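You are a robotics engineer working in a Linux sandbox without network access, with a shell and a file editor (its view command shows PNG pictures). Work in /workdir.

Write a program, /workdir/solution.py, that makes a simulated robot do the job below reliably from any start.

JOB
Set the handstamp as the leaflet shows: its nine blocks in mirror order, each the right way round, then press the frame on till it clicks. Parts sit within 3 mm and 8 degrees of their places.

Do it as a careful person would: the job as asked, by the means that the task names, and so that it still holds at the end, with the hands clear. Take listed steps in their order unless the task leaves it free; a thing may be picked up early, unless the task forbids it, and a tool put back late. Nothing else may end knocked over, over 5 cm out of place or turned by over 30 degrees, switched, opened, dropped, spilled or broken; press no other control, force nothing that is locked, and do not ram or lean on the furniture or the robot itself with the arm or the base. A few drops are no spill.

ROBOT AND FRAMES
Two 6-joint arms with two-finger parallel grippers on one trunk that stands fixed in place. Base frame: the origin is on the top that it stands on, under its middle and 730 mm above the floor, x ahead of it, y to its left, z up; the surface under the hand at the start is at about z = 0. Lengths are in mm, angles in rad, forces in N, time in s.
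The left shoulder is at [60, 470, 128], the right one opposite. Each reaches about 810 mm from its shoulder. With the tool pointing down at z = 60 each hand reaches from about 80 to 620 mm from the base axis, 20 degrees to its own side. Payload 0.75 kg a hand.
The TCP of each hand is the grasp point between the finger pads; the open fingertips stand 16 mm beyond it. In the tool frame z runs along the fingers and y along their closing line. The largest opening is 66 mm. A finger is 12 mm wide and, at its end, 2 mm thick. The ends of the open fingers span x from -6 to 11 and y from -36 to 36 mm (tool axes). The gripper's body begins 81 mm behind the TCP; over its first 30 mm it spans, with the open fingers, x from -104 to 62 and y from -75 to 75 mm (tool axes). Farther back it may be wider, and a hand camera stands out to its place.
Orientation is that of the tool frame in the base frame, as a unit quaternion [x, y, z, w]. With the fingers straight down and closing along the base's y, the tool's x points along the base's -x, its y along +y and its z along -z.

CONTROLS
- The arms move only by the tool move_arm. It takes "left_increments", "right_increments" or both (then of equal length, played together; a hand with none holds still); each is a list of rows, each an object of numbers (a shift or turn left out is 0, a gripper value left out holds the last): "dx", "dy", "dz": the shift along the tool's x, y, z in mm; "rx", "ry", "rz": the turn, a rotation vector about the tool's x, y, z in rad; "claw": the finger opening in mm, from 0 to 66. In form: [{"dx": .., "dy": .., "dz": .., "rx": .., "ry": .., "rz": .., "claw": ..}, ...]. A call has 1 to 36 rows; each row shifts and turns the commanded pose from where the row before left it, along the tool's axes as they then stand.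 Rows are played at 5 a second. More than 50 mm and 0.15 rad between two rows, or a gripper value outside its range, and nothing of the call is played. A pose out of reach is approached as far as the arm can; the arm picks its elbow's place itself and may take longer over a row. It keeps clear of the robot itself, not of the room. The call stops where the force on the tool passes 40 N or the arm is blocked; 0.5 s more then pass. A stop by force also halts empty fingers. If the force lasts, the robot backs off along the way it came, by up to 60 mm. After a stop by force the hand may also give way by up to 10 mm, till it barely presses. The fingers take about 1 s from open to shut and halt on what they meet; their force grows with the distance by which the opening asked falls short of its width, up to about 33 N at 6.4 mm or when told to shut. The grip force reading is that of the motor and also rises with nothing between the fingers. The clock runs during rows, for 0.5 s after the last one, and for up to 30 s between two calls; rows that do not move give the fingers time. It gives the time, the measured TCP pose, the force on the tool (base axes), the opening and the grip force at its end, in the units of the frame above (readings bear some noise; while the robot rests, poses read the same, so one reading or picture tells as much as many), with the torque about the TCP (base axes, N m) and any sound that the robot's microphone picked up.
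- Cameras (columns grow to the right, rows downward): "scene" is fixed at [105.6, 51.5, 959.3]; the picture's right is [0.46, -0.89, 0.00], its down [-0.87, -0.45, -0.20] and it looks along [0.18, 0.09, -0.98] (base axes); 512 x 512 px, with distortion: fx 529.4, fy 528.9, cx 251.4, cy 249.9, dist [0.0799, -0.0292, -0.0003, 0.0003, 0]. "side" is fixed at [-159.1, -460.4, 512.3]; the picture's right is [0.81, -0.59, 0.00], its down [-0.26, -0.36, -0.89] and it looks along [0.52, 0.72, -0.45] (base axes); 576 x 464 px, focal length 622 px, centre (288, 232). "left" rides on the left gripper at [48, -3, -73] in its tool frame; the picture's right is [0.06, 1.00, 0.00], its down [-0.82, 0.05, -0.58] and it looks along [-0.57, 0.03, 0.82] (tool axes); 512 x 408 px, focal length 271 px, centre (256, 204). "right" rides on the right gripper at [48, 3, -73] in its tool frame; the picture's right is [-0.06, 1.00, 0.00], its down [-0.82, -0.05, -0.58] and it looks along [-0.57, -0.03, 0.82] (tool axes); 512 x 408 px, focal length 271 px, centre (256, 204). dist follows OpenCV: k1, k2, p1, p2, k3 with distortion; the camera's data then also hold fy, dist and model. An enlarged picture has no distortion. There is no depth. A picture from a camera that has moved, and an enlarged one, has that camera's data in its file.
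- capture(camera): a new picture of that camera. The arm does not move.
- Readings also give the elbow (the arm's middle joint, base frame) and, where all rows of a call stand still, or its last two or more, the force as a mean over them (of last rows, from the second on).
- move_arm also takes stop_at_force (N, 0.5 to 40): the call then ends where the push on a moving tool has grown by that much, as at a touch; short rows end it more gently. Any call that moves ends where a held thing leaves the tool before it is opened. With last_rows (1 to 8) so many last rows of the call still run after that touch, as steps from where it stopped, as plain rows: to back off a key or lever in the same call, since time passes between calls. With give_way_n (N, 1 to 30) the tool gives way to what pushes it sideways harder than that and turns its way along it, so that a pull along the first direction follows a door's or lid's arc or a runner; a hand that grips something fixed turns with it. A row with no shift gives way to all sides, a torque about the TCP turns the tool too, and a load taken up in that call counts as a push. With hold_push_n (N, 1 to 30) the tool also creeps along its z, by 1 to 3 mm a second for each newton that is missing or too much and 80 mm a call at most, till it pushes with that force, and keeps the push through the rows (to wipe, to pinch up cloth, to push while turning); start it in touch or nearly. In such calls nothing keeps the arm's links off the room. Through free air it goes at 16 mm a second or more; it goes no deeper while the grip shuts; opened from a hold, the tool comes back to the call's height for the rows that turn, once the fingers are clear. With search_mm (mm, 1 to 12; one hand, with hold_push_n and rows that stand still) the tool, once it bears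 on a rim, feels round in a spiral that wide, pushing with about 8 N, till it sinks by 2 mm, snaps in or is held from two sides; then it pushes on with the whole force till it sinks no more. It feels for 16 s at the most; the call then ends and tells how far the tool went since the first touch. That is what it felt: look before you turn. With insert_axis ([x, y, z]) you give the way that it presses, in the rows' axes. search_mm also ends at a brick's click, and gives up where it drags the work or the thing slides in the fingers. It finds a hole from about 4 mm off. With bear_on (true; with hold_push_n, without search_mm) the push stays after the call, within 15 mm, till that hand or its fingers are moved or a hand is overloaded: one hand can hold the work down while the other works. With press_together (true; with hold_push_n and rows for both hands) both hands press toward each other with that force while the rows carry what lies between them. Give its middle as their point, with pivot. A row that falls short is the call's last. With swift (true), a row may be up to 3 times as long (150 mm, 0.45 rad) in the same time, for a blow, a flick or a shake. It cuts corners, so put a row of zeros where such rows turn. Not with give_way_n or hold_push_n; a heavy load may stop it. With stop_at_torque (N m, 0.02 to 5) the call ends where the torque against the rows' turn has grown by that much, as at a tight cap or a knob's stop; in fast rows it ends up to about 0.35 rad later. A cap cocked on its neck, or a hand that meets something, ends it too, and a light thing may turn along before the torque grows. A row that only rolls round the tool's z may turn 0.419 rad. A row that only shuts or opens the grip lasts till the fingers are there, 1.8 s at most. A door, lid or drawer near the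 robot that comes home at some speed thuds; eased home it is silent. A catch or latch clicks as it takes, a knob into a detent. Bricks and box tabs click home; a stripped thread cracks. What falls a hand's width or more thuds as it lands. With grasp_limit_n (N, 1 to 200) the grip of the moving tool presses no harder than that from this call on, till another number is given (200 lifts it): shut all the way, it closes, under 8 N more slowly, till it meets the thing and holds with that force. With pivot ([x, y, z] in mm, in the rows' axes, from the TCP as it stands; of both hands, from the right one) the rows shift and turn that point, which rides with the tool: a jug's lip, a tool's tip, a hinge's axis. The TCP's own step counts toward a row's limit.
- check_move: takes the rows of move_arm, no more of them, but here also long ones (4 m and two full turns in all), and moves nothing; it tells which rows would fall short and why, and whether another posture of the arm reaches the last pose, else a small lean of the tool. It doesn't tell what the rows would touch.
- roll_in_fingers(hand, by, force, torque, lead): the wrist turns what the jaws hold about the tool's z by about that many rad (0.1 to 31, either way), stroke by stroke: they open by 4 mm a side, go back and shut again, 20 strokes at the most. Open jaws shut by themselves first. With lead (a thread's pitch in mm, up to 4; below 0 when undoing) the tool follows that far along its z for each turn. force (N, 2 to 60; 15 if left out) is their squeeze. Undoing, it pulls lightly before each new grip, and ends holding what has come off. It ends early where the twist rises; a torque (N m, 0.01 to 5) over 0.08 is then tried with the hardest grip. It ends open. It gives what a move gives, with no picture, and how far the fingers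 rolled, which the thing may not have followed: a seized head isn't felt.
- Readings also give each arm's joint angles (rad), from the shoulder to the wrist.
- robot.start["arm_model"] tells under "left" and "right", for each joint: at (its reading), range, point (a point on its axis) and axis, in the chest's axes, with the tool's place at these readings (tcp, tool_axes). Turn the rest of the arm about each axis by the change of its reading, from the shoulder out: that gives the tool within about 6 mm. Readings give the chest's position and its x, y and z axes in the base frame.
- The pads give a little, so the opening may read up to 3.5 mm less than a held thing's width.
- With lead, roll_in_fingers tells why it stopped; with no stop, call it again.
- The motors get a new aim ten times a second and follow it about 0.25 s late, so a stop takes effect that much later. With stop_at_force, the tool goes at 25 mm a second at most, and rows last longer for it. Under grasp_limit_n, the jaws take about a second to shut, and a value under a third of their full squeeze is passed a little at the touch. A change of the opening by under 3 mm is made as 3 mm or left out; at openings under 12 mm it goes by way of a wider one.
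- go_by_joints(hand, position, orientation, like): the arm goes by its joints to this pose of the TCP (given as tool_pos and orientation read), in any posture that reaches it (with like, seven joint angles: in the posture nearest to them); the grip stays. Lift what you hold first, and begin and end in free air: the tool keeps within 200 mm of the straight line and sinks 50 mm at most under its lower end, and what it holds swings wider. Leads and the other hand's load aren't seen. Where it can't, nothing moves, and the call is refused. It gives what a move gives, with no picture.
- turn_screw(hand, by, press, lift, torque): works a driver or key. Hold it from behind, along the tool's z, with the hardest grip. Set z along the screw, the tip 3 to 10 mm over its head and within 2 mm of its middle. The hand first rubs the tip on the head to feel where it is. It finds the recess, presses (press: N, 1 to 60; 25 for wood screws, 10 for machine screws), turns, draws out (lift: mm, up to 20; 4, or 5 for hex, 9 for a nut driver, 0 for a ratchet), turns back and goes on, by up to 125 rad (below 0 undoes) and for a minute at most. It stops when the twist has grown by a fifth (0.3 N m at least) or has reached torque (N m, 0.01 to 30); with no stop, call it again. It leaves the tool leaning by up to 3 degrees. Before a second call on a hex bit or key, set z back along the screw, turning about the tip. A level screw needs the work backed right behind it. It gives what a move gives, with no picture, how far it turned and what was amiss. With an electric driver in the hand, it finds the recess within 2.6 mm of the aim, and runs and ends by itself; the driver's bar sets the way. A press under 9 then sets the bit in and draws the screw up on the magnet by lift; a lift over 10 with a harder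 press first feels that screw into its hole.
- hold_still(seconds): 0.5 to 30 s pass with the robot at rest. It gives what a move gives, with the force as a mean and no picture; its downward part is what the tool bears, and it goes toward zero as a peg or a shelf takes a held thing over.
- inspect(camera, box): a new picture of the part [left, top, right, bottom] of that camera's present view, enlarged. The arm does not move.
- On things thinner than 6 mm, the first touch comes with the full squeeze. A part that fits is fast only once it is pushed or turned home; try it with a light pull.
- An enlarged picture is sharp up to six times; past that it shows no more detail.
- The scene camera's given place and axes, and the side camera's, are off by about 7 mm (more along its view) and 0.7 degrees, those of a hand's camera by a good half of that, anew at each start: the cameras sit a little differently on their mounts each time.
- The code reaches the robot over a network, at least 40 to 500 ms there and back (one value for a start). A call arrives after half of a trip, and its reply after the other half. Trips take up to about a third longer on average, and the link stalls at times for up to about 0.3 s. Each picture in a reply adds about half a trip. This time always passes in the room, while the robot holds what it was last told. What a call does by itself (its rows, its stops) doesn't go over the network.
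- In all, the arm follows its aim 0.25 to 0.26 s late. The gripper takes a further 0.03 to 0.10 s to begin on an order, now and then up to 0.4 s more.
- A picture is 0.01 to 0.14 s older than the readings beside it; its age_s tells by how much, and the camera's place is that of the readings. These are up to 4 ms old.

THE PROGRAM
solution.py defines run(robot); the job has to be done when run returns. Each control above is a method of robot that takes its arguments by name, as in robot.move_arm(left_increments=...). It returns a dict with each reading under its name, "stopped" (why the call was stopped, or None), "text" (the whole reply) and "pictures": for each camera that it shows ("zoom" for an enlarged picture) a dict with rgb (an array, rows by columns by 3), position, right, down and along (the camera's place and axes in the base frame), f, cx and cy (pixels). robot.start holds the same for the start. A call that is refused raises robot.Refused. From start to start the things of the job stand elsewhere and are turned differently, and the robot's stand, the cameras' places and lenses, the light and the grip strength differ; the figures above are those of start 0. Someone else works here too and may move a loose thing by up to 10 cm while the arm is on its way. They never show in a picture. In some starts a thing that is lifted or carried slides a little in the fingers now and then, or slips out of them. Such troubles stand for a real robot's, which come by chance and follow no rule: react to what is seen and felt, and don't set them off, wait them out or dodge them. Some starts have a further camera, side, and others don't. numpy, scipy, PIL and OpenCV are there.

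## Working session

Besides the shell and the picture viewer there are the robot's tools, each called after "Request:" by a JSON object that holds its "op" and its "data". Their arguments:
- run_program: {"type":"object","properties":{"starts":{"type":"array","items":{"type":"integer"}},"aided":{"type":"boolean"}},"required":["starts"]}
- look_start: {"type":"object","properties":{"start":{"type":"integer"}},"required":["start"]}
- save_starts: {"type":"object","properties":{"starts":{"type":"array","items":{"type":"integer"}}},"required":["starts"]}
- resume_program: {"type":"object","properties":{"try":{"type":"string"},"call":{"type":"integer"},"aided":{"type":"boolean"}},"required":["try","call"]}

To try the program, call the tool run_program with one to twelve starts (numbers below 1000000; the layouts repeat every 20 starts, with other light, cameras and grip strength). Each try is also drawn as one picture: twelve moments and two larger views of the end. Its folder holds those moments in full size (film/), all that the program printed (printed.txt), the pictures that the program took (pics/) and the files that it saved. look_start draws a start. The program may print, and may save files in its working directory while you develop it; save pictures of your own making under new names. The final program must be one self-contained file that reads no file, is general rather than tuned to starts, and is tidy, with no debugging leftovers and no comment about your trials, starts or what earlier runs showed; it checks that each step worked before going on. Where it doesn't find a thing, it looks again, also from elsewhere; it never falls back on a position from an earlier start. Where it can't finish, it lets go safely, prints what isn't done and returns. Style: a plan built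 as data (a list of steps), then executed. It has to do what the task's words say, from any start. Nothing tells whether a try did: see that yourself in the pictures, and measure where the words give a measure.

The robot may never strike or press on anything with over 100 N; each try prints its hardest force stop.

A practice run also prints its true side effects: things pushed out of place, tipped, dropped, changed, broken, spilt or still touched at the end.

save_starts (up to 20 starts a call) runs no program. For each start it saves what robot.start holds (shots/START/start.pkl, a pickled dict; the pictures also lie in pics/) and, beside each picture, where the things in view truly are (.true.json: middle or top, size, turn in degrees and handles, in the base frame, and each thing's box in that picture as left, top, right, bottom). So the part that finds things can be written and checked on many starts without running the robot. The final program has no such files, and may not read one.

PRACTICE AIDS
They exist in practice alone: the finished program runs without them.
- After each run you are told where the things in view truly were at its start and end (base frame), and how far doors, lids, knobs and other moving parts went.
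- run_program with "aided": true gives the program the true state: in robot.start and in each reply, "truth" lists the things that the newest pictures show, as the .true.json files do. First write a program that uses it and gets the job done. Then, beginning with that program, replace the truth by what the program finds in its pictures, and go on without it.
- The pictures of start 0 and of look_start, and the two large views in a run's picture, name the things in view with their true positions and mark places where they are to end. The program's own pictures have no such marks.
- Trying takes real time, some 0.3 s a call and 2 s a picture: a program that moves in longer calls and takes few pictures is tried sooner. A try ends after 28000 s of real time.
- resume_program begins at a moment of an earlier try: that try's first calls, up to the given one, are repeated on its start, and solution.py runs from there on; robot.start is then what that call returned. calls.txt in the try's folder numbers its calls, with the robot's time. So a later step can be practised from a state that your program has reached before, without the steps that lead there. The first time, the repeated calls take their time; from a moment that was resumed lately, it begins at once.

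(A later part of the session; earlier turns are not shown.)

```bash
cd /workdir && cat src/a_geom.py src/b_models.py
```

```text
"""Sets the handstamp to print MINT 47238 and presses its retaining frame on.

The scene camera finds the parts roughly. Every grasp and every insertion is then steered
with the hand's own camera, by fitting edge models of the parts to its pictures.
Lengths are in mm, poses are 4x4 matrices in the base frame.
"""
import collections
import contextlib
import copy
import functools
import itertools

import cv2
import numpy as np
from scipy.ndimage import gaussian_filter1d
from scipy.spatial.transform import Rotation


class Setback(Exception):
    """A step did not work out."""


class Stopped(Setback):
    """A move has met something, or what the hand held has left it."""


class Slid(Setback):
    """The part has moved in the fingers."""


# ---------------------------------------------------------------- poses


def rot(vector):
    return Rotation.from_rotvec(np.array(vector, float)).as_matrix()


def rotvec(matrix):
    return Rotation.from_matrix(matrix[:3, :3]).as_rotvec()


def pose(place=(0, 0, 0), turn=None):
    T = np.eye(4)
    T[:3, 3] = place
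    if turn is not None:
        T[:3, :3] = turn
    return T


def shift(x=0.0, y=0.0, z=0.0):
    return pose((x, y, z))


def spin(yaw):
    return pose(turn=rot((0, 0, yaw)))


def inv(T):
    return pose(-T[:3, :3].T @ T[:3, 3], T[:3, :3].T)


def apply(T, points):
    return np.asarray(points, float) @ T[:3, :3].T + T[:3, 3]


def about(point, turn):
    """A turn about a point."""
    return pose(point, rot(turn)) @ pose(np.negative(point))


def gap(T, goal):
    """The shift and the turn, in base axes, that bring a pose to the goal."""
    return np.r_[goal[:3, 3] - T[:3, 3], rotvec(goal[:3, :3] @ T[:3, :3].T)]


def yaw_of(T):
    return np.arctan2(T[1, 0], T[0, 0])


def levelled(T):
    return pose(T[:3, 3]) @ spin(yaw_of(T))


def at_height(T, z):
    return shift(z=z - T[2, 3]) @ T


def around(T, half, low=0.0, high=0.0):
    """The corners of a box about a pose."""
    return apply(T, grid((-half[0], half[0]), (-half[1], half[1]), (low, high)))


def wrap(angle):
    return (angle + np.pi) % (2 * np.pi) - np.pi


def unit(v):
    return v / (np.linalg.norm(v, axis=-1, keepdims=True) + 1e-12)


def norm(v):
    return float(np.linalg.norm(v))


def grid(*axes):
    """All combinations of the given values, one to a row."""
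    return np.stack(np.meshgrid(*axes, indexing="ij"), -1).reshape(-1, len(axes)).astype(float)


def span(half, step):
    return np.arange(-half, half + step / 2, step)


UP = np.array([0.0, 0.0, 1.0])
DOWNWARD = pose(turn=np.diag([-1.0, 1.0, -1.0]))

# ---------------------------------------------------------------- models of the parts

TEXT = "MINT47238"
BOARD, BOARD_Z = (360.0, 120.0), 10.0

# A block's origin is the middle of its sole; y points to the top of its glyph.
FOOT = (6.0, 9.5, 8.2)
STEM = (6.0, 7.42, 23.6)
STEM_ROUNDING = 0.47
GLYPH_TOP = 25.1
FALLEN_MIDDLE = 15.0    # the origin of one that lies on its side is on the ground, this far from its sole
STROKE = 0.84
W, H = 3.95, 5.63
LOOP = [(1.94, 0), (W, 1.76), (W, 3.87), (1.94, H), (-1.94, H), (-W, 3.87), (-W, 1.76), (-1.94, 0), (1.94, 0)]
GLYPHS = {
    "M": [[(-W, -H), (-W, H), (0, -0.75), (W, H), (W, -H)]],
    "I": [[(-2.5, H), (2.5, H)], [(0, H), (0, -H)], [(-2.5, -H), (2.5, -H)]],
    "N": [[(-W, H), (-W, -H), (W, H), (W, -H)]],
    "T": [[(-W, H), (W, H)], [(0, H), (0, -H)]],
    "4": [[(-1.98, -H), (-1.98, H), (W, -2.5), (-W, -2.5)]],
    "7": [[(W, H), (-W, H), (1.32, -H)]],
    "2": [[(W, 3.9), (1.97, H), (-1.97, H), (-W, 3.9), (-W, 1.8), (W, -H), (-W, -H)]],
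    "3": [[(3.9, 4.2), (2.1, H), (-2, H), (-3.8, 3.95), (-3.8, 1.7), (-2.04, 0.1), (0.7, 0.15)],
          [(-2.04, 0.1), (-W, -1.66), (-W, -3.9), (-2, -H), (2.06, -H), (3.9, -4.2)]],
    "8": [LOOP, [(x, -y) for x, y in LOOP]],
    "K": [[(W, H), (W, -H)], [(-W, H), (3.85, -0.94)], [(1.37, 1.18), (-W, -H)]],
    "A": [[(-W, -H), (0, H), (W, -H)], [(-2.57, -2.25), (2.57, -2.25)]],
    "6": [[(-2.3, H), (0.42, H), (W, 1.95), (W, -3.83), (1.96, -H), (-1.96, -H), (-W, -3.83),
           (-W, -0.92), (-1.91, 0.97), (W, 0.97)]],
}
SAME_BOTH_WAYS = "IN8"

# The holder's origin is the middle of its top face; x runs to the right as seen from its red mark.
HOLDER_Z = 60.0
HOLDER = (88.75, 18.0, 11.0)
POCKET = (6.5, 10.0, 8.0)
POCKET_X = {glyph: 63.75 - 15.0 * k - 7.5 * (k > 3) for k, glyph in enumerate(TEXT)}
ROW_TOP = GLYPH_TOP - POCKET[2]
PIN_X, PIN_RADIUS, PIN_TOP = 80.75, 3.0, 8.0
CRADLE = (95.5, 25.0)
CRADLE_TOP = -6.0
BOARD_ON_HOLDER = shift(0, 60, BOARD_Z - HOLDER_Z)

# The frame's origin is the middle of its underside.
FRAME = (88.75, 18.0, 8.5)
WINDOW = (71.25, 8.0)
FRAME_ROUNDING = 0.3
FRAME_REST = 2.0

# A finger in the tool's axes: its end, and how each face leans for a mm back from the end.
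TIP_Z = 16.0
TIP_X = (-1.8, 7.85)
TIP_THICKNESS = 1.73
LEAN = {"far": 0.348, "near": 0.25, "inner": 0.094, "outer": 0.385}

# The colour that falls off from the inside of an edge to its outside; ANY takes every contrast.
ANY, RED, PALE, DARK = (0, 0, 0), (1, -2, 1), (0, 0, 1.7), (-0.6, -0.6, -0.6)
EDGE = np.dtype([("at", float, 3), ("way", float, 3), ("a", float, 3), ("b", float, 3),
                 ("cue", float, 3), ("rounding", float), ("crease", float), ("weight", float)])


def edge_points(at, way, a, b, cue=ANY, rounding=0.0, crease=0.0, weight=1.0):
    """Points on an edge between faces with normals a and b.

    The edge counts as an outline, and with the share `crease` also where both faces show.
    """
    edges = np.zeros(len(at), EDGE)
    for name, value in zip(EDGE.names, (at, way, a, b, cue, rounding, crease, weight)):
        edges[name] = value
    return edges


def line(start, end, a, b, step=1.0, trim=1.0, **kind):
    start, end = np.array(start, float), np.array(end, float)
    length, way = norm(end - start), unit(end - start)
    along = np.linspace(trim, length - trim, max(2, round((length - 2 * trim) / step) + 1))
    return edge_points(start + along[:, None] * way, way, a, b, **kind)


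def corners(half):
    x, y = half[:2]
    return [((x, y), (0, 1, 0)), ((-x, y), (-1, 0, 0)), ((-x, -y), (0, -1, 0)), ((x, -y), (1, 0, 0))]


def rim(half, z, facing, x=0.0, hollow=False, **kind):
    """The four level edges of a box, or of an opening, whose level face looks up (1) or down (-1)."""
    c = corners(half)
    return np.concatenate([
        line((c[i][0][0] + x, c[i][0][1], z), (c[i - 3][0][0] + x, c[i - 3][0][1], z),
             np.multiply(c[i][1], -1 if hollow else 1), facing * UP, **kind) for i in range(4)])


def posts(half, z0, z1, **kind):
    c = corners(half)
    return np.concatenate([line((*c[i][0], z0), (*c[i][0], z1), c[i][1], c[i - 1][1], **kind)
                           for i in range(4)])


def box(low, high):
    """A convex solid: rows (normal, offset), with normal . point <= offset inside."""
    return np.c_[np.vstack([np.eye(3), -np.eye(3)]), np.r_[high, np.negative(low)]]


def slab(half, z0, z1, x=0.0, y=0.0):
    return box((x - half[0], y - half[1], z0), (x + half[0], y + half[1], z1))


def placed(T, solids, grow=0.0):
    out = []
    for solid in solids:
        normals = solid[:, :3] @ T[:3, :3].T
        out.append(np.c_[normals, solid[:, 3] + normals @ T[:3, 3] + grow])
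    return out


def room_at(points, solids):
    """How far each point at least is from the solids."""
    return np.min([(points @ solid[:, :3].T - solid[:, 3]).max(1) for solid in solids], 0)


def hidden(eye, points, solids):
    """Which of the points lie behind or in one of the solids."""
    out = np.zeros(len(points), bool)
    for solid in solids:
        rate = (points - eye) @ solid[:, :3].T
        t = (solid[:, 3] - solid[:, :3] @ eye) / np.where(abs(rate) < 1e-9, 1e-9, rate)
        enter = np.where(rate <= -1e-9, t, 0).max(1)
        out |= enter < np.where(rate > -1e-9, t, 1).min(1).clip(max=1)
    return out


def stroke_distance(glyph, xy):
    best = np.full(xy.shape[:-1], np.inf)
    for stroke in GLYPHS[glyph]:
        for p, q in zip(np.array(stroke[:-1], float), np.array(stroke[1:], float)):
            t = ((xy - p) @ (q - p) / ((q - p) @ (q - p))).clip(0, 1)
            best = np.minimum(best, np.linalg.norm(xy - p - t[..., None] * (q - p), axis=-1))
    return best


def glyph_edges(glyph):
    spine, out = [], []
    angles = np.arange(10) * np.pi / 5 + 0.3
    for stroke in GLYPHS[glyph]:
        stroke = np.array(stroke, float)
        for p, q in zip(stroke[:-1], stroke[1:]):
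            count = max(2, round(norm(q - p) / 0.8))
            for t, side in grid((np.arange(count) + 0.5) / count, (-1, 1)):
                spine.append(p + t * (q - p))
                out.append(side * unit(q - p)[::-1] * (-1, 1))
        for p in stroke:
            spine += [p] * len(angles)
            out += list(np.c_[np.cos(angles), np.sin(angles)])
    spine, out = np.array(spine), np.array(out)
    free = stroke_distance(glyph, spine + out * (STROKE + 0.7)) > STROKE + 0.68
    at, out = (spine + out * STROKE)[free], np.pad(out[free], ((0, 0), (0, 1)))
    return np.concatenate([
        edge_points(np.c_[at, np.full(len(at), z)], np.cross(UP, out), out, facing * UP, cue=RED, weight=0.6)
        for z, facing in ((GLYPH_TOP, 1), (STEM[2], -1))])


class Model:
    """Edges to look for, the solids that hide them, and the point that the fit turns about."""

    def __init__(self, edges, solids=(), middle=(0, 0, 0), blend=0.0):
        self.edges, self.solids = np.concatenate(edges), list(solids)
        self.middle, self.blend = np.array(middle, float), blend

    def moved(self, T):
        edges = self.edges.copy()
        edges["at"] = apply(T, edges["at"])
        for name in ("way", "a", "b"):
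            edges[name] = edges[name] @ T[:3, :3].T
        return Model([edges], placed(T, self.solids), apply(T, self.middle))


BLOCK_SOLIDS = [slab(FOOT, 0, FOOT[2]), slab(STEM, 0, STEM[2])]
HOLDER_SOLIDS = [slab(CRADLE, -HOLDER_Z, CRADLE_TOP), slab(HOLDER, -HOLDER[2], 0)]
PIN_SOLIDS = [slab((PIN_RADIUS + 0.5,) * 2, 0, PIN_TOP + 0.5, x) for x in (-PIN_X, PIN_X)]
ROW_SOLIDS = [slab(STEM, 0, STEM[2] - POCKET[2], x) for x in POCKET_X.values()]


def stem_edges(cue):
    return [rim(STEM, STEM[2], 1, cue=cue, rounding=STEM_ROUNDING),
            posts(STEM, FOOT[2], STEM[2], cue=cue, rounding=STEM_ROUNDING)]


def block_model(glyph):
    foot = [rim(FOOT, 0, -1, cue=PALE), rim(FOOT, FOOT[2], 1, cue=PALE), posts(FOOT, 0, FOOT[2], cue=PALE)]
    return Model([*foot, *stem_edges(PALE), glyph_edges(glyph)], BLOCK_SOLIDS, (0, 0, 15))


def fallen_models(cue):
    """A block on its wide side and one on its narrow side, each with its head toward x."""
    foot = [rim(FOOT, 0, -1, cue=cue, rounding=0.9), rim(FOOT, FOOT[2], 1), posts(FOOT, 0, FOOT[2], cue=cue)]
    block = Model(foot + stem_edges(cue), BLOCK_SOLIDS, (0, 0, FALLEN_MIDDLE))
    block.edges["crease"] = 0.7
    for yaw, tilt in ((0, 0), (np.pi / 2, np.arctan2(FOOT[1] - STEM[1], STEM[2] - FOOT[2]))):
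        T = pose(turn=rot((0, np.pi / 2 + tilt, 0))) @ spin(yaw) @ shift(z=-FALLEN_MIDDLE)
        yield block.moved(shift(z=-around(T, FOOT, 0, FOOT[2])[:, 2].min()) @ T)


def glyph_model(glyph):
    return Model([glyph_edges(glyph)], BLOCK_SOLIDS, (0, 0, GLYPH_TOP))


def row_edges(glyphs):
    """The tops of these blocks as they stand in the holder."""
    edges = []
    for glyph in glyphs:
        edges += [glyph_edges(glyph), rim(STEM, STEM[2], 1, cue=PALE, rounding=STEM_ROUNDING)]
        for part in edges[-2:]:
            part["at"] += (POCKET_X[glyph], 0, -POCKET[2])
    return edges


def row_model():
    return Model(row_edges(TEXT), ROW_SOLIDS, (0, 0, ROW_TOP))


def holder_model(filled=(), cue=ANY, pockets=True, sides=False, glyphs=()):
    """The holder with blocks in the filled pockets: its top's outline, and whichever other edges are asked for."""
    edges = [rim(HOLDER, 0, 1, step=1.5, cue=cue, crease=0.3), *row_edges(glyphs)]
    edges += [rim(POCKET, 0, 1, x, hollow=True, crease=0.4)
              for glyph, x in POCKET_X.items() if pockets and glyph not in filled]
    edges += [line((-55, y, -HOLDER[2]), (55, y, -HOLDER[2]), (0, np.sign(y), 0), -UP, step=3.0, cue=cue)
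              for y in (HOLDER[1], -HOLDER[1]) if pockets or sides]
    row = [slab(STEM, 0, STEM[2] - POCKET[2], POCKET_X[glyph]) if glyph in glyphs else
           slab(np.add(STEM, 1), 0, ROW_TOP + 1, POCKET_X[glyph]) for glyph in filled]
    return Model(edges, PIN_SOLIDS + row, blend=0.2 * pockets)


FRAME_SOLIDS = [
    *(slab((FRAME[0] - 1, (FRAME[1] - WINDOW[1]) / 2), 0, FRAME[2], y=s * (FRAME[1] + WINDOW[1]) / 2) for s in (1, -1)),
    *(slab(((FRAME[0] - WINDOW[0]) / 2, FRAME[1] - 1), 0, FRAME[2], x=s * (FRAME[0] + WINDOW[0]) / 2) for s in (1, -1))]


def frame_model():
    edges = []
    for z, facing in ((0, -1), (FRAME[2], 1)):
        edges += [rim(FRAME, z, facing, step=1.5, trim=4.0, rounding=FRAME_ROUNDING, crease=0.4),
                  rim(WINDOW, z, facing, hollow=True, step=1.5, rounding=FRAME_ROUNDING, crease=0.4)]
    return Model(edges, FRAME_SOLIDS, (0, 0, FRAME[2] / 2))


def finger_solids(opening):
    def face(normal, point):
        normal = unit(np.array(normal, float))
        return np.r_[normal, normal @ point]

    solids = []
    for side in (1, -1):
        y = side * opening / 2
        solids.append(np.array([
            face((0, 0, 1), (0, 0, TIP_Z)), face((0, 0, -1), (0, 0, -60)),
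            face((-1, 0, LEAN["far"]), (TIP_X[0], 0, TIP_Z)), face((1, 0, LEAN["near"]), (TIP_X[1], 0, TIP_Z)),
            face((0, -side, -LEAN["inner"]), (0, y, TIP_Z)),
            face((0, side, LEAN["outer"]), (0, y + side * TIP_THICKNESS, TIP_Z))]))
    return solids


def hand_points(opening):
    """Points on the outside of the fingers, the camera and the gripper's body."""
    back, across, side, outer = grid(np.arange(0, 64, 3), np.linspace(0, 1, 5), (-1, 1), (0, 1)).T
    x = (1 - across) * (TIP_X[0] - LEAN["far"] * back) + across * (TIP_X[1] + LEAN["near"] * back)
    y = side * (opening / 2 + np.where(outer, TIP_THICKNESS + LEAN["outer"] * back, LEAN["inner"] * back))
    body = grid(np.linspace(-104, 62, 15), np.linspace(-75, 75, 13), (-81, -111))
    camera = grid((32, 48, 64), (-18, 0, 18), (-66,))
    return np.vstack([np.c_[x, y, TIP_Z - back], camera, body])


def finger_model(opening):
    edges = []
    for side in (1, -1):
        y = side * opening / 2
        far, near = np.array([TIP_X[0], y, TIP_Z]), np.array([TIP_X[1], y, TIP_Z])
        outer, inward = near + (0, side * TIP_THICKNESS, 0), (0, -side, 0)
        edges += [
            line(far, near, inward, UP, step=0.5, cue=DARK),
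            line(far, far + 22 * np.array([-LEAN["far"], side * LEAN["inner"], -1]),
                 inward, (-1, 0, LEAN["far"]), cue=DARK),
            line(outer, outer + 18 * np.array([LEAN["near"], side * LEAN["outer"], -1]),
                 (1, 0, LEAN["near"]), (0, side, LEAN["outer"]), cue=DARK)]
    return Model(edges, middle=(0, 0, TIP_Z))
```

```bash
cd /workdir && cat src/e_find.py
```

```text
# ---------------------------------------------------------------- finding the parts


def turned(xy, yaw):
    return xy @ rot((0, 0, yaw))[:2, :2]


def inside(xy, half):
    return (abs(xy[..., 0]) < half[0]) & (abs(xy[..., 1]) < half[1])


def likeliest(shot, image, plane, halves, marked, unmarked, count):
    """The level poses at which the image is highest on a marked shape, compared to an unmarked one."""
    step = 2.0
    xs, ys = span(halves[0], step), span(halves[1], step)
    flat, seen = shot.flatten(plane, xs, ys, image)
    flat[~seen] = np.median(flat)
    xy, yaws = grid(span(110, step), span(110, step)).reshape(111, 111, 2), np.arange(60) * np.pi / 60
    best, best_yaw = np.full(flat.shape, -np.inf), np.zeros(flat.shape)
    for yaw in yaws:
        def mean(shape):
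            mask = shape(turned(xy, yaw)).astype(np.float32)
            return cv2.filter2D(flat, -1, mask / mask.sum(), borderType=cv2.BORDER_REPLICATE)

        score = mean(marked) - np.max([mean(shape) for shape in unmarked], 0)
        best_yaw[score > best] = yaw
        best = np.maximum(best, score)
    poses = []
    for _ in range(count):
        i, j = np.unravel_index(best.argmax(), best.shape)
        poses.append(plane @ shift(xs[i], ys[j]) @ spin(best_yaw[i, j]))
        best[max(i - 15, 0):i + 16, max(j - 15, 0):j + 16] = -np.inf
    return poses


def beside(half, near, far):
    """The two strips along the long sides of a bar, and the two patches beyond its ends."""
    middle, width = (near + far) / 2, (far - near) / 2
    strips = [lambda p, s=s: inside(p - (0, s * (half[1] + middle)), (half[0], width)) for s in (1, -1)]
    return strips, lambda p: inside(abs(p) - (half[0] + middle, 0), (width, half[1]))


def holder_candidates(shot):
    grey = np.log(shot.image[..., 2] + 12) - np.log(shot.image[..., 0] + 12) + 0.5 * np.log(shot.image[..., 2] + 12)
    strips, ends = beside(HOLDER, 3, 12)
    return likeliest(shot, grey, shift(280, 0, HOLDER_Z), (260, 360), lambda p: inside(p, HOLDER),
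                     [lambda p: strips[0](p) | ends(p), lambda p: strips[1](p) | ends(p)], 4)


def frame_candidates(shot, plane, halves):
    dark = -np.log(shot.image[..., 0].clip(max=np.percentile(shot.image[..., 0], 45)) + 12)
    strips, ends = beside(FRAME, 2, 9)
    return likeliest(shot, dark, plane, halves, lambda p: inside(p, FRAME) & ~inside(p, WINDOW),
                     [lambda p, s=s: s(p) | ends(p) | inside(p, np.subtract(WINDOW, 3)) for s in strips], 4)


def standardised(rows):
    return unit(rows - rows.mean(-1, keepdims=True)).astype(np.float32)


class GlyphReader:
    """Finds upright blocks in a picture by the red glyphs on their pale tops."""

    STEP = 0.5

    def __init__(self):
        self.patch = grid(span(9, self.STEP), span(9, self.STEP))
        self.patch = self.patch[np.linalg.norm(self.patch, axis=1) < 9]
        self.kinds = [(glyph, yaw) for glyph in GLYPHS for yaw in np.arange(72) * np.pi / 36]
        self.templates = standardised(np.array([
            (0.5 + (STROKE - stroke_distance(glyph, turned(self.patch, yaw))) / 0.8).clip(0, 1)
            for glyph, yaw in self.kinds]))

    def read(self, shot, plane, halves):
        """Each glyph's best (score, block pose) within so many mm of a pose at the height of the soles."""
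        plane = plane @ shift(z=GLYPH_TOP - 0.4)
        xs, ys = span(halves[0] + 8, self.STEP), span(halves[1] + 8, self.STEP)
        log = np.log(shot.image + 12)
        red = np.minimum(redness(shot.image), 2 * (log[..., 0] - log[..., 1])).clip(0)
        flat, seen = shot.flatten(plane, xs, ys, red)
        if not seen.any():
            return {}
        blobs = cv2.GaussianBlur((flat - np.median(flat[seen]) - 0.2).clip(0) * seen, (0, 0), 4 / self.STEP,
                                 borderType=cv2.BORDER_CONSTANT)
        shifts, found = grid(span(4, 0.5), span(4, 0.5)), {}
        for i, j in peaks_of(blobs, 25, 0.012, 30):
            places = (xs[i], ys[j]) + shifts
            pixels = shot.pixel(apply(plane, np.pad(places[:, None] + self.patch, ((0, 0), (0, 0), (0, 1)))))
            if not shot.shows(pixels[len(shifts) // 2]).all():
                continue
            scores = standardised(shot.read(pixels, red)) @ self.templates.T
            place, kind = np.unravel_index(scores.argmax(), scores.shape)
            glyph, yaw = self.kinds[kind]
            if scores.max() > found.get(glyph, (0.6,))[0]:
                found[glyph] = (scores.max(), plane @ shift(*places[place], 0.4 - GLYPH_TOP) @ spin(yaw))
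        return found


def peaks_of(image, apart, least, most):
    """The places of the image's highest peaks."""
    peaks = np.argwhere((image == cv2.dilate(image, np.ones((apart, apart)))) & (image > least))
    return peaks[np.argsort(-image[tuple(peaks.T)])[:most]]


def fit_fallen(shot, guess, reach, yaws=(0.0,)):
    """The best fit of a block that lies on its side within reach of the guess. Red tells its head from its foot."""
    ends = [grid(x - FALLEN_MIDDLE + span(1, 0.5), span(5, 0.5), (4, 7, 10)) for x in (STEM[2] + 0.8, 2)]
    fits = []
    for model, yaw in itertools.product(fallen_models(PALE if guess[2, 3] < HOLDER_Z - 20 else ANY), yaws):
        rough = sweep([shot], model, guess @ spin(yaw), grid(span(reach, 1.25), span(reach, 1.25), [0]),
                      span(0.3, 0.1), blur=0.8, most=100)
        seen = fit([shot], model, rough, (5, 5, 6, 0.003, 0.003, 0.15), (2, 1.3, 0.8, 0.5))
        head, foot = np.percentile(redness(shot.read(shot.pixel(apply(seen.pose, ends)))), 95, axis=1) > 0.5
        fits.append(Fit(seen.pose, seen.found * (seen.count > 35) + 0.1 * head - 0.2 * foot))
    return max(fits, key=lambda f: f.found)


class Bench:
    """Where the parts lie. Its finders take `look`, which gives a camera's picture of some points or of all."""

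    def __init__(self, reader):
        self.reader = reader
        self.holder, self.frame, self.blocks, self.seated = None, None, {}, set()
        self.unconfirmed = []   # where a part seemed to be, but a hand's camera has not found it

    @property
    def board(self):
        return self.holder @ BOARD_ON_HOLDER

    def upright(self, apart_from):
        """The solids of the blocks that stand in the holder and on the board."""
        solids = placed(self.holder, [slab(STEM, 0, ROW_TOP, POCKET_X[glyph]) for glyph in self.seated])
        for glyph, T in self.blocks.items():
            solids += placed(T, BLOCK_SOLIDS) * (glyph != apart_from)
        return solids

    def obstacles(self, apart_from):
        """The solids that a hand has to keep clear of, with the space behind the board where the leaflet leans."""
        solids = self.upright(apart_from) + placed(self.holder, HOLDER_SOLIDS + PIN_SOLIDS)
        solids += placed(self.board, [np.array([[0, -0.9, 0.43, -0.9 * (BOARD[1] + 25)]])])
        if self.frame is not None and apart_from != "frame":
            solids += placed(self.frame, FRAME_SOLIDS)
        return solids

    def in_pocket(self, glyph, T, within):
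        off = inv(self.holder @ shift(POCKET_X.get(glyph, 1000))) @ T
        return norm(off[:2, 3]) < within and (abs(off[0, 0]) if glyph in SAME_BOTH_WAYS else off[0, 0]) > 0.96

    def row_is_in_place(self, look):
        return bool(self.seated) and any(self.in_pocket(glyph, T, 2.5) for glyph, (_, T) in self.read_row(look).items())

    def take_stock(self, look):
        """Finds the loose parts anew. A block counts as seated till it shows elsewhere."""
        found = {glyph: T for glyph, T in self.find_blocks(look).items()
                 if all(norm((T - place)[:2, 3]) > 4 for place in self.unconfirmed)}
        self.seated -= {glyph for glyph, T in found.items() if not self.in_pocket(glyph, T, 6)}
        self.blocks = {glyph: T for glyph, T in found.items() if glyph not in self.seated}
        self.frame = self.find_frame(look)

    def find_holder(self, look):
        model, whole = holder_model(self.seated, PALE, pockets=False), look()

        def colour(T, ys):
            patch, seen = whole.flatten(T @ shift(z=BOARD_Z - HOLDER_Z), span(300, 10), ys)
            return np.median(np.log(patch[seen] + 12), axis=0) if seen.any() else np.zeros(3)

        for guess in holder_candidates(whole):
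            shot = look(around(guess, (105, 35)))
            rough = sweep([shot], model, guess, grid(span(8, 1), span(5, 1), (-20, 0, 20)), span(0.04, 0.02))
            seen = fit([shot], model, rough, (4, 4, 15, 0.01, 0.01, 0.04), (2, 1.2, 0.8))
            if seen.found > 0.8 and seen.count > 150:
                # The board reaches far out behind the holder only; in doubt, the holder faces the robot.
                T = shot.at_level(seen.pose, HOLDER_Z)
                return min((T, T @ spin(np.pi)), key=lambda way: norm(
                    colour(way, np.arange(75, 166, 10)) - colour(way, span(45, 5))) - 0.2 * way[0, 1])
        return None

    def in_row(self, shot, T):
        """Whether this block's top shows where that of a block in the row would."""
        top = shot.pixel(apply(T, (0, 0, GLYPH_TOP)))
        return inside(shot.on_plane(top, self.holder @ shift(z=ROW_TOP)), (PIN_X, POCKET[1] + 2))

    def read_row(self, look):
        soles = self.holder @ shift(z=-POCKET[2])
        shot = look(around(soles, (95, 25), 0, GLYPH_TOP))
        found = self.reader.read(shot, soles, HOLDER)
        return {glyph: (score, T) for glyph, (score, T) in found.items() if self.in_row(shot, T)}

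    def find_blocks(self, look):
        """The upright blocks on the holder and, piece by piece, on the board."""
        found, half, whole = self.read_row(look), (84, 76), look()
        for x, y in grid(span(296, 148), (-65, 65)):
            tile = self.board @ shift(x, y)
            if not whole.shows(whole.pixel(around(tile, (50, 45)))).any():
                continue
            shot = look(around(tile, half, 0, GLYPH_TOP))
            for glyph, (score, T) in self.reader.read(shot, tile, half).items():
                if score > max(found.get(glyph, (0,))[0], 0.78) and not self.in_row(shot, T):
                    found[glyph] = (score, T)
        return {glyph: T for glyph, (_, T) in found.items()}

    def find_fallen(self, look, before):
        """A block on its side. It is sought where the view differs from an earlier one and no block stands."""
        now, best, block = look(), 0.7, None
        change = cv2.GaussianBlur(abs(np.log(now.image + 12) - np.log(before.image + 12)).mean(-1), (0, 0), 3)
        upright = placed(np.eye(4), self.upright(None), 2)

        def possible(T):
            middle = apply(T, [(0, 0, STEM[0])])
            return inside(apply(inv(self.board), middle[0]), BOARD) and not hidden(now.eye, middle, upright)[0]

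        for row, column in peaks_of(change, 11, 0.08, 60):
            guess = self.resting(now, shift(*now.on_plane((column, row), np.eye(4))))
            if possible(guess):
                shot = look(around(guess, (40, 40)))
                seen = fit_fallen(shot, guess, 12.5, np.arange(10) * np.pi / 5)
                score = seen.found + 0.5 * min(change[row, column], 0.4)
                if score > best and possible(seen.pose):
                    best, block = score, self.resting(shot, seen.pose)
        return block

    def resting(self, shot, T):
        """The pose on the board that shows in the same place as T, or that on the holder if this is in the way."""
        low = shot.at_level(T, BOARD_Z)
        covered = inside(apply(inv(self.holder), low[:3, 3]), np.add(CRADLE, 5))
        return shot.at_level(T, HOLDER_Z) if covered else low

    def find_frame(self, look):
        """The frame, if it lies on the board."""
        model = frame_model()
        for guess in frame_candidates(look(), self.board @ shift(z=FRAME[2]), np.subtract(BOARD, 10)):
            guess = at_height(guess, BOARD_Z)
            shot = look(around(guess, (105, 35)))
            rough = sweep([shot], model, guess, grid(span(12, 1), span(6, 1), [0]), span(0.06, 0.02))
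            seen = fit([shot], model, rough, (4, 4, 3, 0.005, 0.005, 0.04), (2, 1.2, 0.8))
            if seen.found > 0.7 and seen.count > 350 and not inside(apply(inv(self.holder), seen.pose[:3, 3]), CRADLE):
                return shot.at_level(seen.pose, BOARD_Z)
        return None
```

```bash
cd /workdir && sed -n 1,340p src/f_job.py
```

```text
# ---------------------------------------------------------------- the job

TRAVEL_Z = 135.0
PAD_X = 3.0
FINGERTIPS = np.array([PAD_X, 0, TIP_Z])
TURNS = (0.0, np.pi, np.pi / 2, -np.pi / 2)
PITCHES = (0.0, 0.2, -0.13, -0.26, 0.4)
LOOKOUTS = ((290, 90), (180, 160), (290, 260))   # on each arm's own side
FALLEN = "a fallen block"
FRAME_GRIPS = (-34, -42, -50, -26, 0, 25)   # best is where the camera looks straight down on the window's end


def pinch(x, height, yaw=0.0, pitch=0.0):
    """The tool's pose on a part, with the fingertips at this place of it; pitch leans it to its camera's side."""
    height += 4 * abs(pitch)
    return shift(x, 0, height) @ spin(yaw) @ DOWNWARD @ pose(turn=rot((0, -pitch, 0))) @ pose(-FINGERTIPS)


# The hand as it takes a fallen block, and as it stands it up.
RIGHTING = (pinch(1.5, 2.5, 0, -0.55), pinch(0, 14, 0, 0.8))


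def pitch_cost(pitch):
    """Leaning away from the camera is the worse, as it hides a block's side."""
    return 300 * pitch if pitch > 0 else -500 * pitch


def width_in(grip):
    """The width of a block's stem between the fingers."""
    return 2 * STEM[int(abs(grip[1, 1]) > 0.5)]


def aim(arm, part, relative, pivot=FINGERTIPS):
    """The reading at which the tool will stand so on a level part that it sees from its present pose.

    The tool truly leans against its reading, so the part seems to lean; the way to it is turned back by that.
    """
    here, wanted = arm.tool[:3, 3], part @ relative
    lean = rot(np.cross(part[:3, 2], UP))
    return arm.chain.eased(pose(here + lean @ (wanted[:3, 3] - here), wanted[:3, :3]), pivot)


def offset(T):
    return np.r_[T[:3, 3], rotvec(T)]


def strain(arm, tool):
    """What it costs the arm to come down to this pose: nothing while swing and elbow have room, inf out of reach."""
    low, high = (arm.chain.posture(T) for T in (tool, at_height(tool, TRAVEL_Z)))
    if low is None or high is None or low[0] > Chain.SWING + 0.025:
        return np.inf
    return 8000 * max(low[0] + 0.012 - Chain.SWING, 0) + 1200 * max(0.9 - low[2], 0)


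def reaches(arm, tool):
    return strain(arm, tool) < np.inf


def shortfall(room, wanted):
    """By how much the room falls short of what is wanted; inf where the hand would surely hit something."""
    return max(wanted - room, 0) if room > -3 else np.inf


def cheapest(options, otherwise):
    """Of options that begin with their cost, the rest of the best one."""
    best = min(options, key=lambda option: option[0], default=[np.inf])
    if best[0] == np.inf:
        raise Setback(otherwise)
    return best[1:]


class Job:
    def __init__(self, robot):
        self.link, self.reader = Link(robot), GlyphReader()
        self.arms = [Arm(self.link, side) for side in ("left", "right")]
        self.scene, self.bench = Camera(robot, "scene"), Bench(self.reader)
        self.first_view = None                  # the scene before anything was touched
        self.holder_for = {}                    # the holder's pose as each arm sees it
        self.trued = {}                         # its pose on the bench and for the arm, when the arm was trued by it
        self.lost = set(self.arms)              # the arms that have to find the holder
        self.failures = collections.Counter()   # how often an arm has failed at a part
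        self.blocked = []                       # grips to which the fingers did not get down
        self.working = None                     # the arm that is out over the board
        self.load = None                        # what that arm holds: a glyph, "frame" or FALLEN
        self.held = None                        # the pose of that part in the tool's axes
        self.taken_from = None                  # where that part lay
        self.laid = False                       # whether the frame lies on the holder

    @property
    def clicked(self):
        return self.laid and any(sound in self.link.sounds for sound in ("snap", "click"))

    # ------------------------------------------------------------ getting about

    def home(self, arm):
        return pose(arm.chain.shoulder + (240, 0, 110)) @ DOWNWARD

    def take_turn(self, arm):
        """Parks the arm that worked last, unless it is this one."""
        if self.working not in (None, arm):
            self.lift(self.working)
            self.working.move(self.home(self.working))
        self.working = arm

    def lift(self, arm):
        if arm.tool[2, 3] < TRAVEL_Z - 10:
            arm.move(at_height(arm.tool, TRAVEL_Z), pace=15)

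    def travel(self, arm, goal, claw=None):
        """Goes to the place above the goal, over the top of everything."""
        self.take_turn(arm)
        self.lift(arm)
        arm.move(at_height(goal, TRAVEL_Z), claw)

    def for_arm(self, arm, T):
        """Where this arm finds a pose that the scene camera gave."""
        return shift(*(self.holder_for[arm] - self.bench.holder)[:2, 3]) @ T if arm in self.holder_for else T

    def clearance(self, part, tool, opening):
        """How far the hand stays from other things; less where it has met something before."""
        met = sum(norm((tool - T)[:2, 3]) < 25 and abs(tool[:3, 1] @ T[:3, 1]) > 0.9 for T in self.blocked)
        room = room_at(apply(tool, hand_points(opening)), self.bench.obstacles(part)).min()
        return min(room, 3 if met else 30) - 2 * met

    # ------------------------------------------------------------ looking with the hand's camera

    def search(self, what, find):
        """Looks for a thing with the hands' cameras from high up, one place after the other."""
        for (x, y), arm in itertools.product(LOOKOUTS, self.arms):
            self.take_turn(arm)
            self.lift(arm)
            arm.move(shift(x, y * np.sign(arm.chain.shoulder[1])) @ pinch(0, 225), claw=0)
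            T = find(arm.look)
            if T is not None:
                return inv(self.for_arm(arm, np.eye(4))) @ T
        raise Setback(f"{what} is not found")

    def fit_holder(self, arm, guess, reach, rolls):
        """Finds the holder by its outline, then fits its pockets too, beginning at each of these rolls."""
        seated, shot, fits = self.bench.seated, arm.look(), []
        outline = holder_model(seated, PALE, pockets=False, sides=True, glyphs=seated)
        top, whole = holder_model(seated, PALE, pockets=False, glyphs=seated), holder_model(seated, glyphs=seated)
        shifts = grid(span(reach, 2), span(reach, 2), span(reach / 4, reach / 4))
        rough = sweep([shot.hues()], outline, guess, shifts, span(reach / 160, 0.04), blur=1.5, most=160)
        rough = fit([shot.hues()], outline, rough, (6, 6, 10, 1e-4, 0.06, 0.06), (8, 6, 4, 2, 1)).pose
        shots = self.look_along(arm, rough, -10, ROW_TOP * bool(seated))
        hues = [piece.hues() for piece in shots]
        for roll in rolls:
            start = fit(hues, top, rough @ pose(turn=rot((roll, 0, 0))), (6, 6, 10, 1e-4, 0.05, 0.06), (4, 2, 1)).pose
            start = sweep([shot, *shots], whole, start, grid(span(reach / 2, 0.5), [0], [0]), blur=0.4)
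            fits.append(fit(shots, whole, start, (6, 6, 10, 0.03, 0.03, 0.06), (2, 1.2, 0.7, 0.5)))
        best = max(f.found for f in fits)
        return next(f for f in fits if f.found > best - 0.05)

    def sight_holder(self, arm):
        """Corrects the arm's kinematics by the holder, seen first from across it and then along it."""
        holder, arm.chain.zero = self.bench.holder, arm.given.zero.copy()
        self.lost.add(arm)
        failures = self.failures[arm, "holder"]
        spots = sorted(grid(span(135, 15), (0, 15, 30)), key=lambda spot: abs(spot[0]) + 3 * spot[1])
        for yaw, reach, rolls in ((np.pi / 2, 40, span(0.15, 0.025)), (0, 8, sorted(span(0.16, 0.04), key=abs))):
            places = (at_height(holder @ shift(*spot) @ pinch(0, 0, yaw), TRAVEL_Z) for spot in spots)
            for place in [T for T in places if strain(arm, T) == 0][failures % 4:12:4]:
                self.travel(arm, place, claw=66)
                seen = self.fit_holder(arm, holder, reach, rolls)
                if seen.found > (0.68 if self.bench.seated else 0.8) - 0.03 * failures:
                    break
            else:
                self.failures[arm, "holder"] += 1
                raise Setback(f"the {arm.side} camera does not find the holder")
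            # From across, the holder's roll shows too poorly to be of use.
            roll = rotvec(inv(levelled(seen.pose)) @ seen.pose)[0] * bool(yaw)
            holder = arm.true_up(seen.pose @ pose(turn=rot((-roll, 0, 0))), self.bench.holder)
        self.holder_for[arm], self.trued[arm] = holder, (self.bench.holder, holder)
        self.lost.discard(arm)

    def sight_block(self, glyph, arm, guess, reach):
        """The pose of this block, if it shows within reach of the guess."""
        for half in (reach, reach + 15):
            shot = arm.look(around(guess, (half + 12,) * 2, 0, GLYPH_TOP))
            found = self.reader.read(shot, guess, (half + 5,) * 2)
            if glyph in found:
                break
        else:
            raise Setback(f"block {glyph} is not where it was")
        rough = found[glyph][1]
        if glyph in SAME_BOTH_WAYS and rough[:3, 0] @ guess[:3, 0] < 0:
            rough = rough @ spin(np.pi)
        seen = fit([shot], block_model(glyph), rough, (5, 5, 10, 0.04, 0.04, 0.1), (2, 1.4, 0.9, 0.5),
                   placed(self.holder_for[arm], HOLDER_SOLIDS))
        if seen.red < 0.4 or seen.found < 0.5:
            raise Setback(f"block {glyph} is not seen clearly")
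        return seen.pose

    def sight_fallen(self, arm, guess, reach):
        """The pose of a fallen block, if it shows within reach of the guess."""
        seen = fit_fallen(arm.look(around(guess, (reach + 22,) * 2, 0, 15)), levelled(guess), reach)
        if seen.found < 0.55:
            raise Setback("the fallen block is not where it was")
        return seen.pose

    def sight_frame(self, arm, guess, reach):
        """The pose of the frame, if it shows within reach of the guess."""
        model, shot = frame_model(), arm.look(around(guess, np.add(FRAME, reach)))
        rough = sweep([shot], model, guess, grid(span(reach, reach / 15), span(reach, reach / 15), (-4, 0, 4)),
                      span(reach / 100, reach / 600), blur=max(0.6, reach / 25), most=160)
        seen = fit([shot], model, rough, (6, 6, 6, 0.02, 0.04, 0.05), (4, 3, 2, 1, 0.6))
        if seen.found < 0.55:
            raise Setback("the frame is not where it was")
        return seen.pose

    def look_along(self, arm, part, low, high):
        """Enlarged pictures of a long part, piece by piece."""
        tool, cuts = inv(part) @ arm.tool, np.linspace(-92, 92, 4)
        if tool[0, 0] < -0.5:
            near = max(tool[0, 3] - 50, -85)
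            cuts = near + (92 - near) * np.array([0, 0.25, 0.55, 1])
        return [arm.look(apply(part, grid((a, b), (-22, 22), (low, high)))) for a, b in zip(cuts, cuts[1:])]

    def gauge(self, arm, slid=False):
        """Measures how the part sits in the fingers, searching widely if it has slid or does not show as expected."""
        guess, frame = arm.tool @ self.held, self.load == "frame"
        if arm.opening < (28 if frame else 8):
            raise Setback("the part has slipped out of the fingers")
        if self.load == FALLEN:
            return
        model, closing = frame_model() if frame else block_model(self.load), inv(self.held)[:3, 1]
        model.middle = apply(inv(self.held), FINGERTIPS - 3 * UP)
        slack = np.r_[2 - abs(closing), 0.015 + 0.07 * abs(closing)]

        def measure(rough):
            shots = self.look_along(arm, rough, -5, 15) if frame else [
                arm.look(around(rough, (16, 16), -4, GLYPH_TOP + 4))]
            return fit(shots, model, rough, slack, (3, 2, 1, 0.6, 0.4))

        seen = Fit(guess) if slid else measure(guess)
        if seen.found < 0.8:
            shot = arm.look(None if frame else around(guess, (22, 22), -10, GLYPH_TOP + 8))
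            rough = sweep([shot], model, guess, grid(span(9, 0.6), [0], span(9, 0.6)) @ inv(self.held)[:3, :3].T,
                          span(0.5, 0.025 if frame else 0.05), axis=closing)
            seen = max(seen, measure(rough), key=lambda f: f.found)
        if seen.found < (0.68 if seen.red > 0.85 else 0.78):
            raise Setback("the part is not held as it should be")
        self.held = inv(arm.tool) @ seen.pose

    def sight_pocket(self, arm, search=0.0):
        """The held block's shift and turn from the mouth of its pocket."""
        holder, x, block = self.holder_for[arm], POCKET_X[self.load], arm.tool @ self.held
        model = holder_model(self.bench.seated, glyphs=[glyph for glyph in self.bench.seated if POCKET_X[glyph] < x])
        shot = arm.look(np.vstack([around(holder @ shift(x - 14), (24, 21)), around(block, (8, 10), 0, GLYPH_TOP)]))
        seen = fit([shot], glyph_model(self.load), block, (3, 3, 0.01, 0.001, 0.001, 0.001), (3, 1.5, 0.8, 0.5))
        if seen.red < 0.6 or norm((seen.pose - block)[:3, 3]) > 0.45:
            raise Slid(f"block {self.load} has moved in the fingers")
        screens, starts, seen = placed(block, BLOCK_SOLIDS, 0.7), [holder], Fit(holder)
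        if search:
            shifts = grid(span(search, 0.7), span(search, 0.7), span(4, 2))
            starts = [sweep([shot], model, holder, shifts, screens=screens), holder]
        for start in starts + [holder @ shift(*step) for step in grid(span(search + 2, 2), [0], (0, 3, -3))]:
            other = fit([shot], model, holder, (4, 4, 4, 0.02, 0.01, 0.03), (2, 1.2, 0.7, 0.5),
                        screens, start, (x, 0, 0))
            seen = other if other.found > seen.found + 0.06 else seen
            if seen.found > 0.78:
                break
        if seen.found < 0.62:
            self.lost.add(arm)
            raise Setback(f"the {arm.side} camera does not find the pocket")
        self.holder_for[arm] = seen.pose
        return offset(inv(seen.pose @ shift(x)) @ block)

    def is_seated(self, arm, glyph):
        """Looks from above whether the block stands down in its pocket, and notes that."""
        soles = self.holder_for[arm] @ shift(POCKET_X[glyph], 0, -POCKET[2])
        top = shift(z=GLYPH_TOP)
        off = offset(inv(soles @ top) @ self.sight_block(glyph, arm, soles, 8) @ top)
        # One that stands higher shows farther from the camera, which is surer than its measured height.
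        eye = (inv(soles @ top) @ arm.tool @ arm.mount)[:3, 3]
        shows_at = off[:2] + (off - np.r_[eye, 0, 0, 0])[:2] * off[2] / (eye[2] - off[2])
        if norm(shows_at) < 4.5 and shows_at @ unit(eye[:2]) > -2.5 and off[2] < 7 and abs(off[5]) < 0.14:
            self.bench.seated.add(glyph)
            del self.bench.blocks[glyph]
        return glyph in self.bench.seated

    def sight_row(self, arm, shots, search, screens=()):
        """Finds the holder by the row of blocks in it."""
        holder, model, seen = self.holder_for[arm], row_model(), Fit(None)
        across = span(max(search, 2.1), 0.7)
        for heights in (span(4, 2) if search else [0], [-3], [3]):
            rough = sweep([shots[1]], model, holder, grid(across, across, heights), span(0.02, 0.02), screens)
            other = fit(shots, model, holder, (4, 4, 3, 0.005, 0.01, 0.03), (2, 1.2, 0.7, 0.5), screens, rough)
            seen = other if other.red > seen.red + 0.03 else seen
            if seen.red > 0.78:
                break
        if seen.red < 0.5:
            self.lost.add(arm)
            raise Setback(f"the {arm.side} camera does not find the row of blocks")
        self.holder_for[arm] = seen.pose

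    def sight_window(self, arm, way, search=0.0):
        """The held frame's shift and turn from the top of the holder."""
        frame = arm.tool @ self.held
        shots = self.look_along(arm, self.holder_for[arm] @ way, 5, 30 + 5 * search)
        seen = fit(shots, frame_model(), frame, (1, 1, 1, 0.003, 0.03, 0.02), (1.2, 0.7, 0.5),
                   placed(self.holder_for[arm], ROW_SOLIDS, 0.7))
        if seen.found < 0.75 or norm(gap(frame, seen.pose)[3:]) > 0.03:
            raise Slid("the frame has moved in the fingers")
        self.held = inv(arm.tool) @ seen.pose
        self.sight_row(arm, shots, search, placed(seen.pose, FRAME_SOLIDS, 0.3))
        off = offset(inv(self.holder_for[arm] @ way) @ seen.pose)
        # At the top of the row it is the higher end that counts, as that is where the frame catches.
        off[2] += WINDOW[0] * abs(off[4]) * (off[2] > ROW_TOP / 2)
        return off

    def sight_stamp(self, arm, way, search):
        """Finds the row, and looks whether the frame lies down round it."""
        shots = self.look_along(arm, self.holder_for[arm] @ way, 0, 20)
        self.sight_row(arm, shots, search)
        rest = self.holder_for[arm] @ way @ shift(z=FRAME_REST)
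        seen = fit(shots, frame_model(), rest, (2, 2, 2, 0.01, 0.01, 0.02), (3, 2, 1, 0.6),
                   placed(self.holder_for[arm], ROW_SOLIDS, 0.7))
        self.laid = seen.found > 0.7 and norm((seen.pose - rest)[:3, 3]) < 5
        if not self.laid:
            raise Setback("the frame does not lie on the holder")

    # ------------------------------------------------------------ choosing arms, grips and places

    def setting_costs(self, arm, glyph):
        """The pitches with which this arm can bring a block to its pocket, and what each costs."""
        pocket = self.holder_for[arm] @ shift(POCKET_X[glyph])
        costs = {pitch: strain(arm, pocket @ pinch(0, 12, 0, pitch)) for pitch in PITCHES}
        return {pitch: cost + pitch_cost(pitch) + 300 * self.failures[arm, glyph]
                for pitch, cost in costs.items() if cost < np.inf}

    def plan_block(self, glyph):
        """The arm, the block's pose and the grip on it, and whether they take it straight to its pocket."""
        ways, options = [self.bench.blocks[glyph] @ spin(yaw) for yaw in TURNS[:1 + (glyph in SAME_BOTH_WAYS)]], []
        for arm in self.arms:
            setting = self.setting_costs(arm, glyph)
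            for block, yaw, pitch in itertools.product(ways, TURNS[::len(ways)], PITCHES):
                direct = yaw == 0 and pitch in setting
                cost = setting[pitch] if direct else 450 + 200 * (yaw in TURNS[2:]) + pitch_cost(pitch)
```

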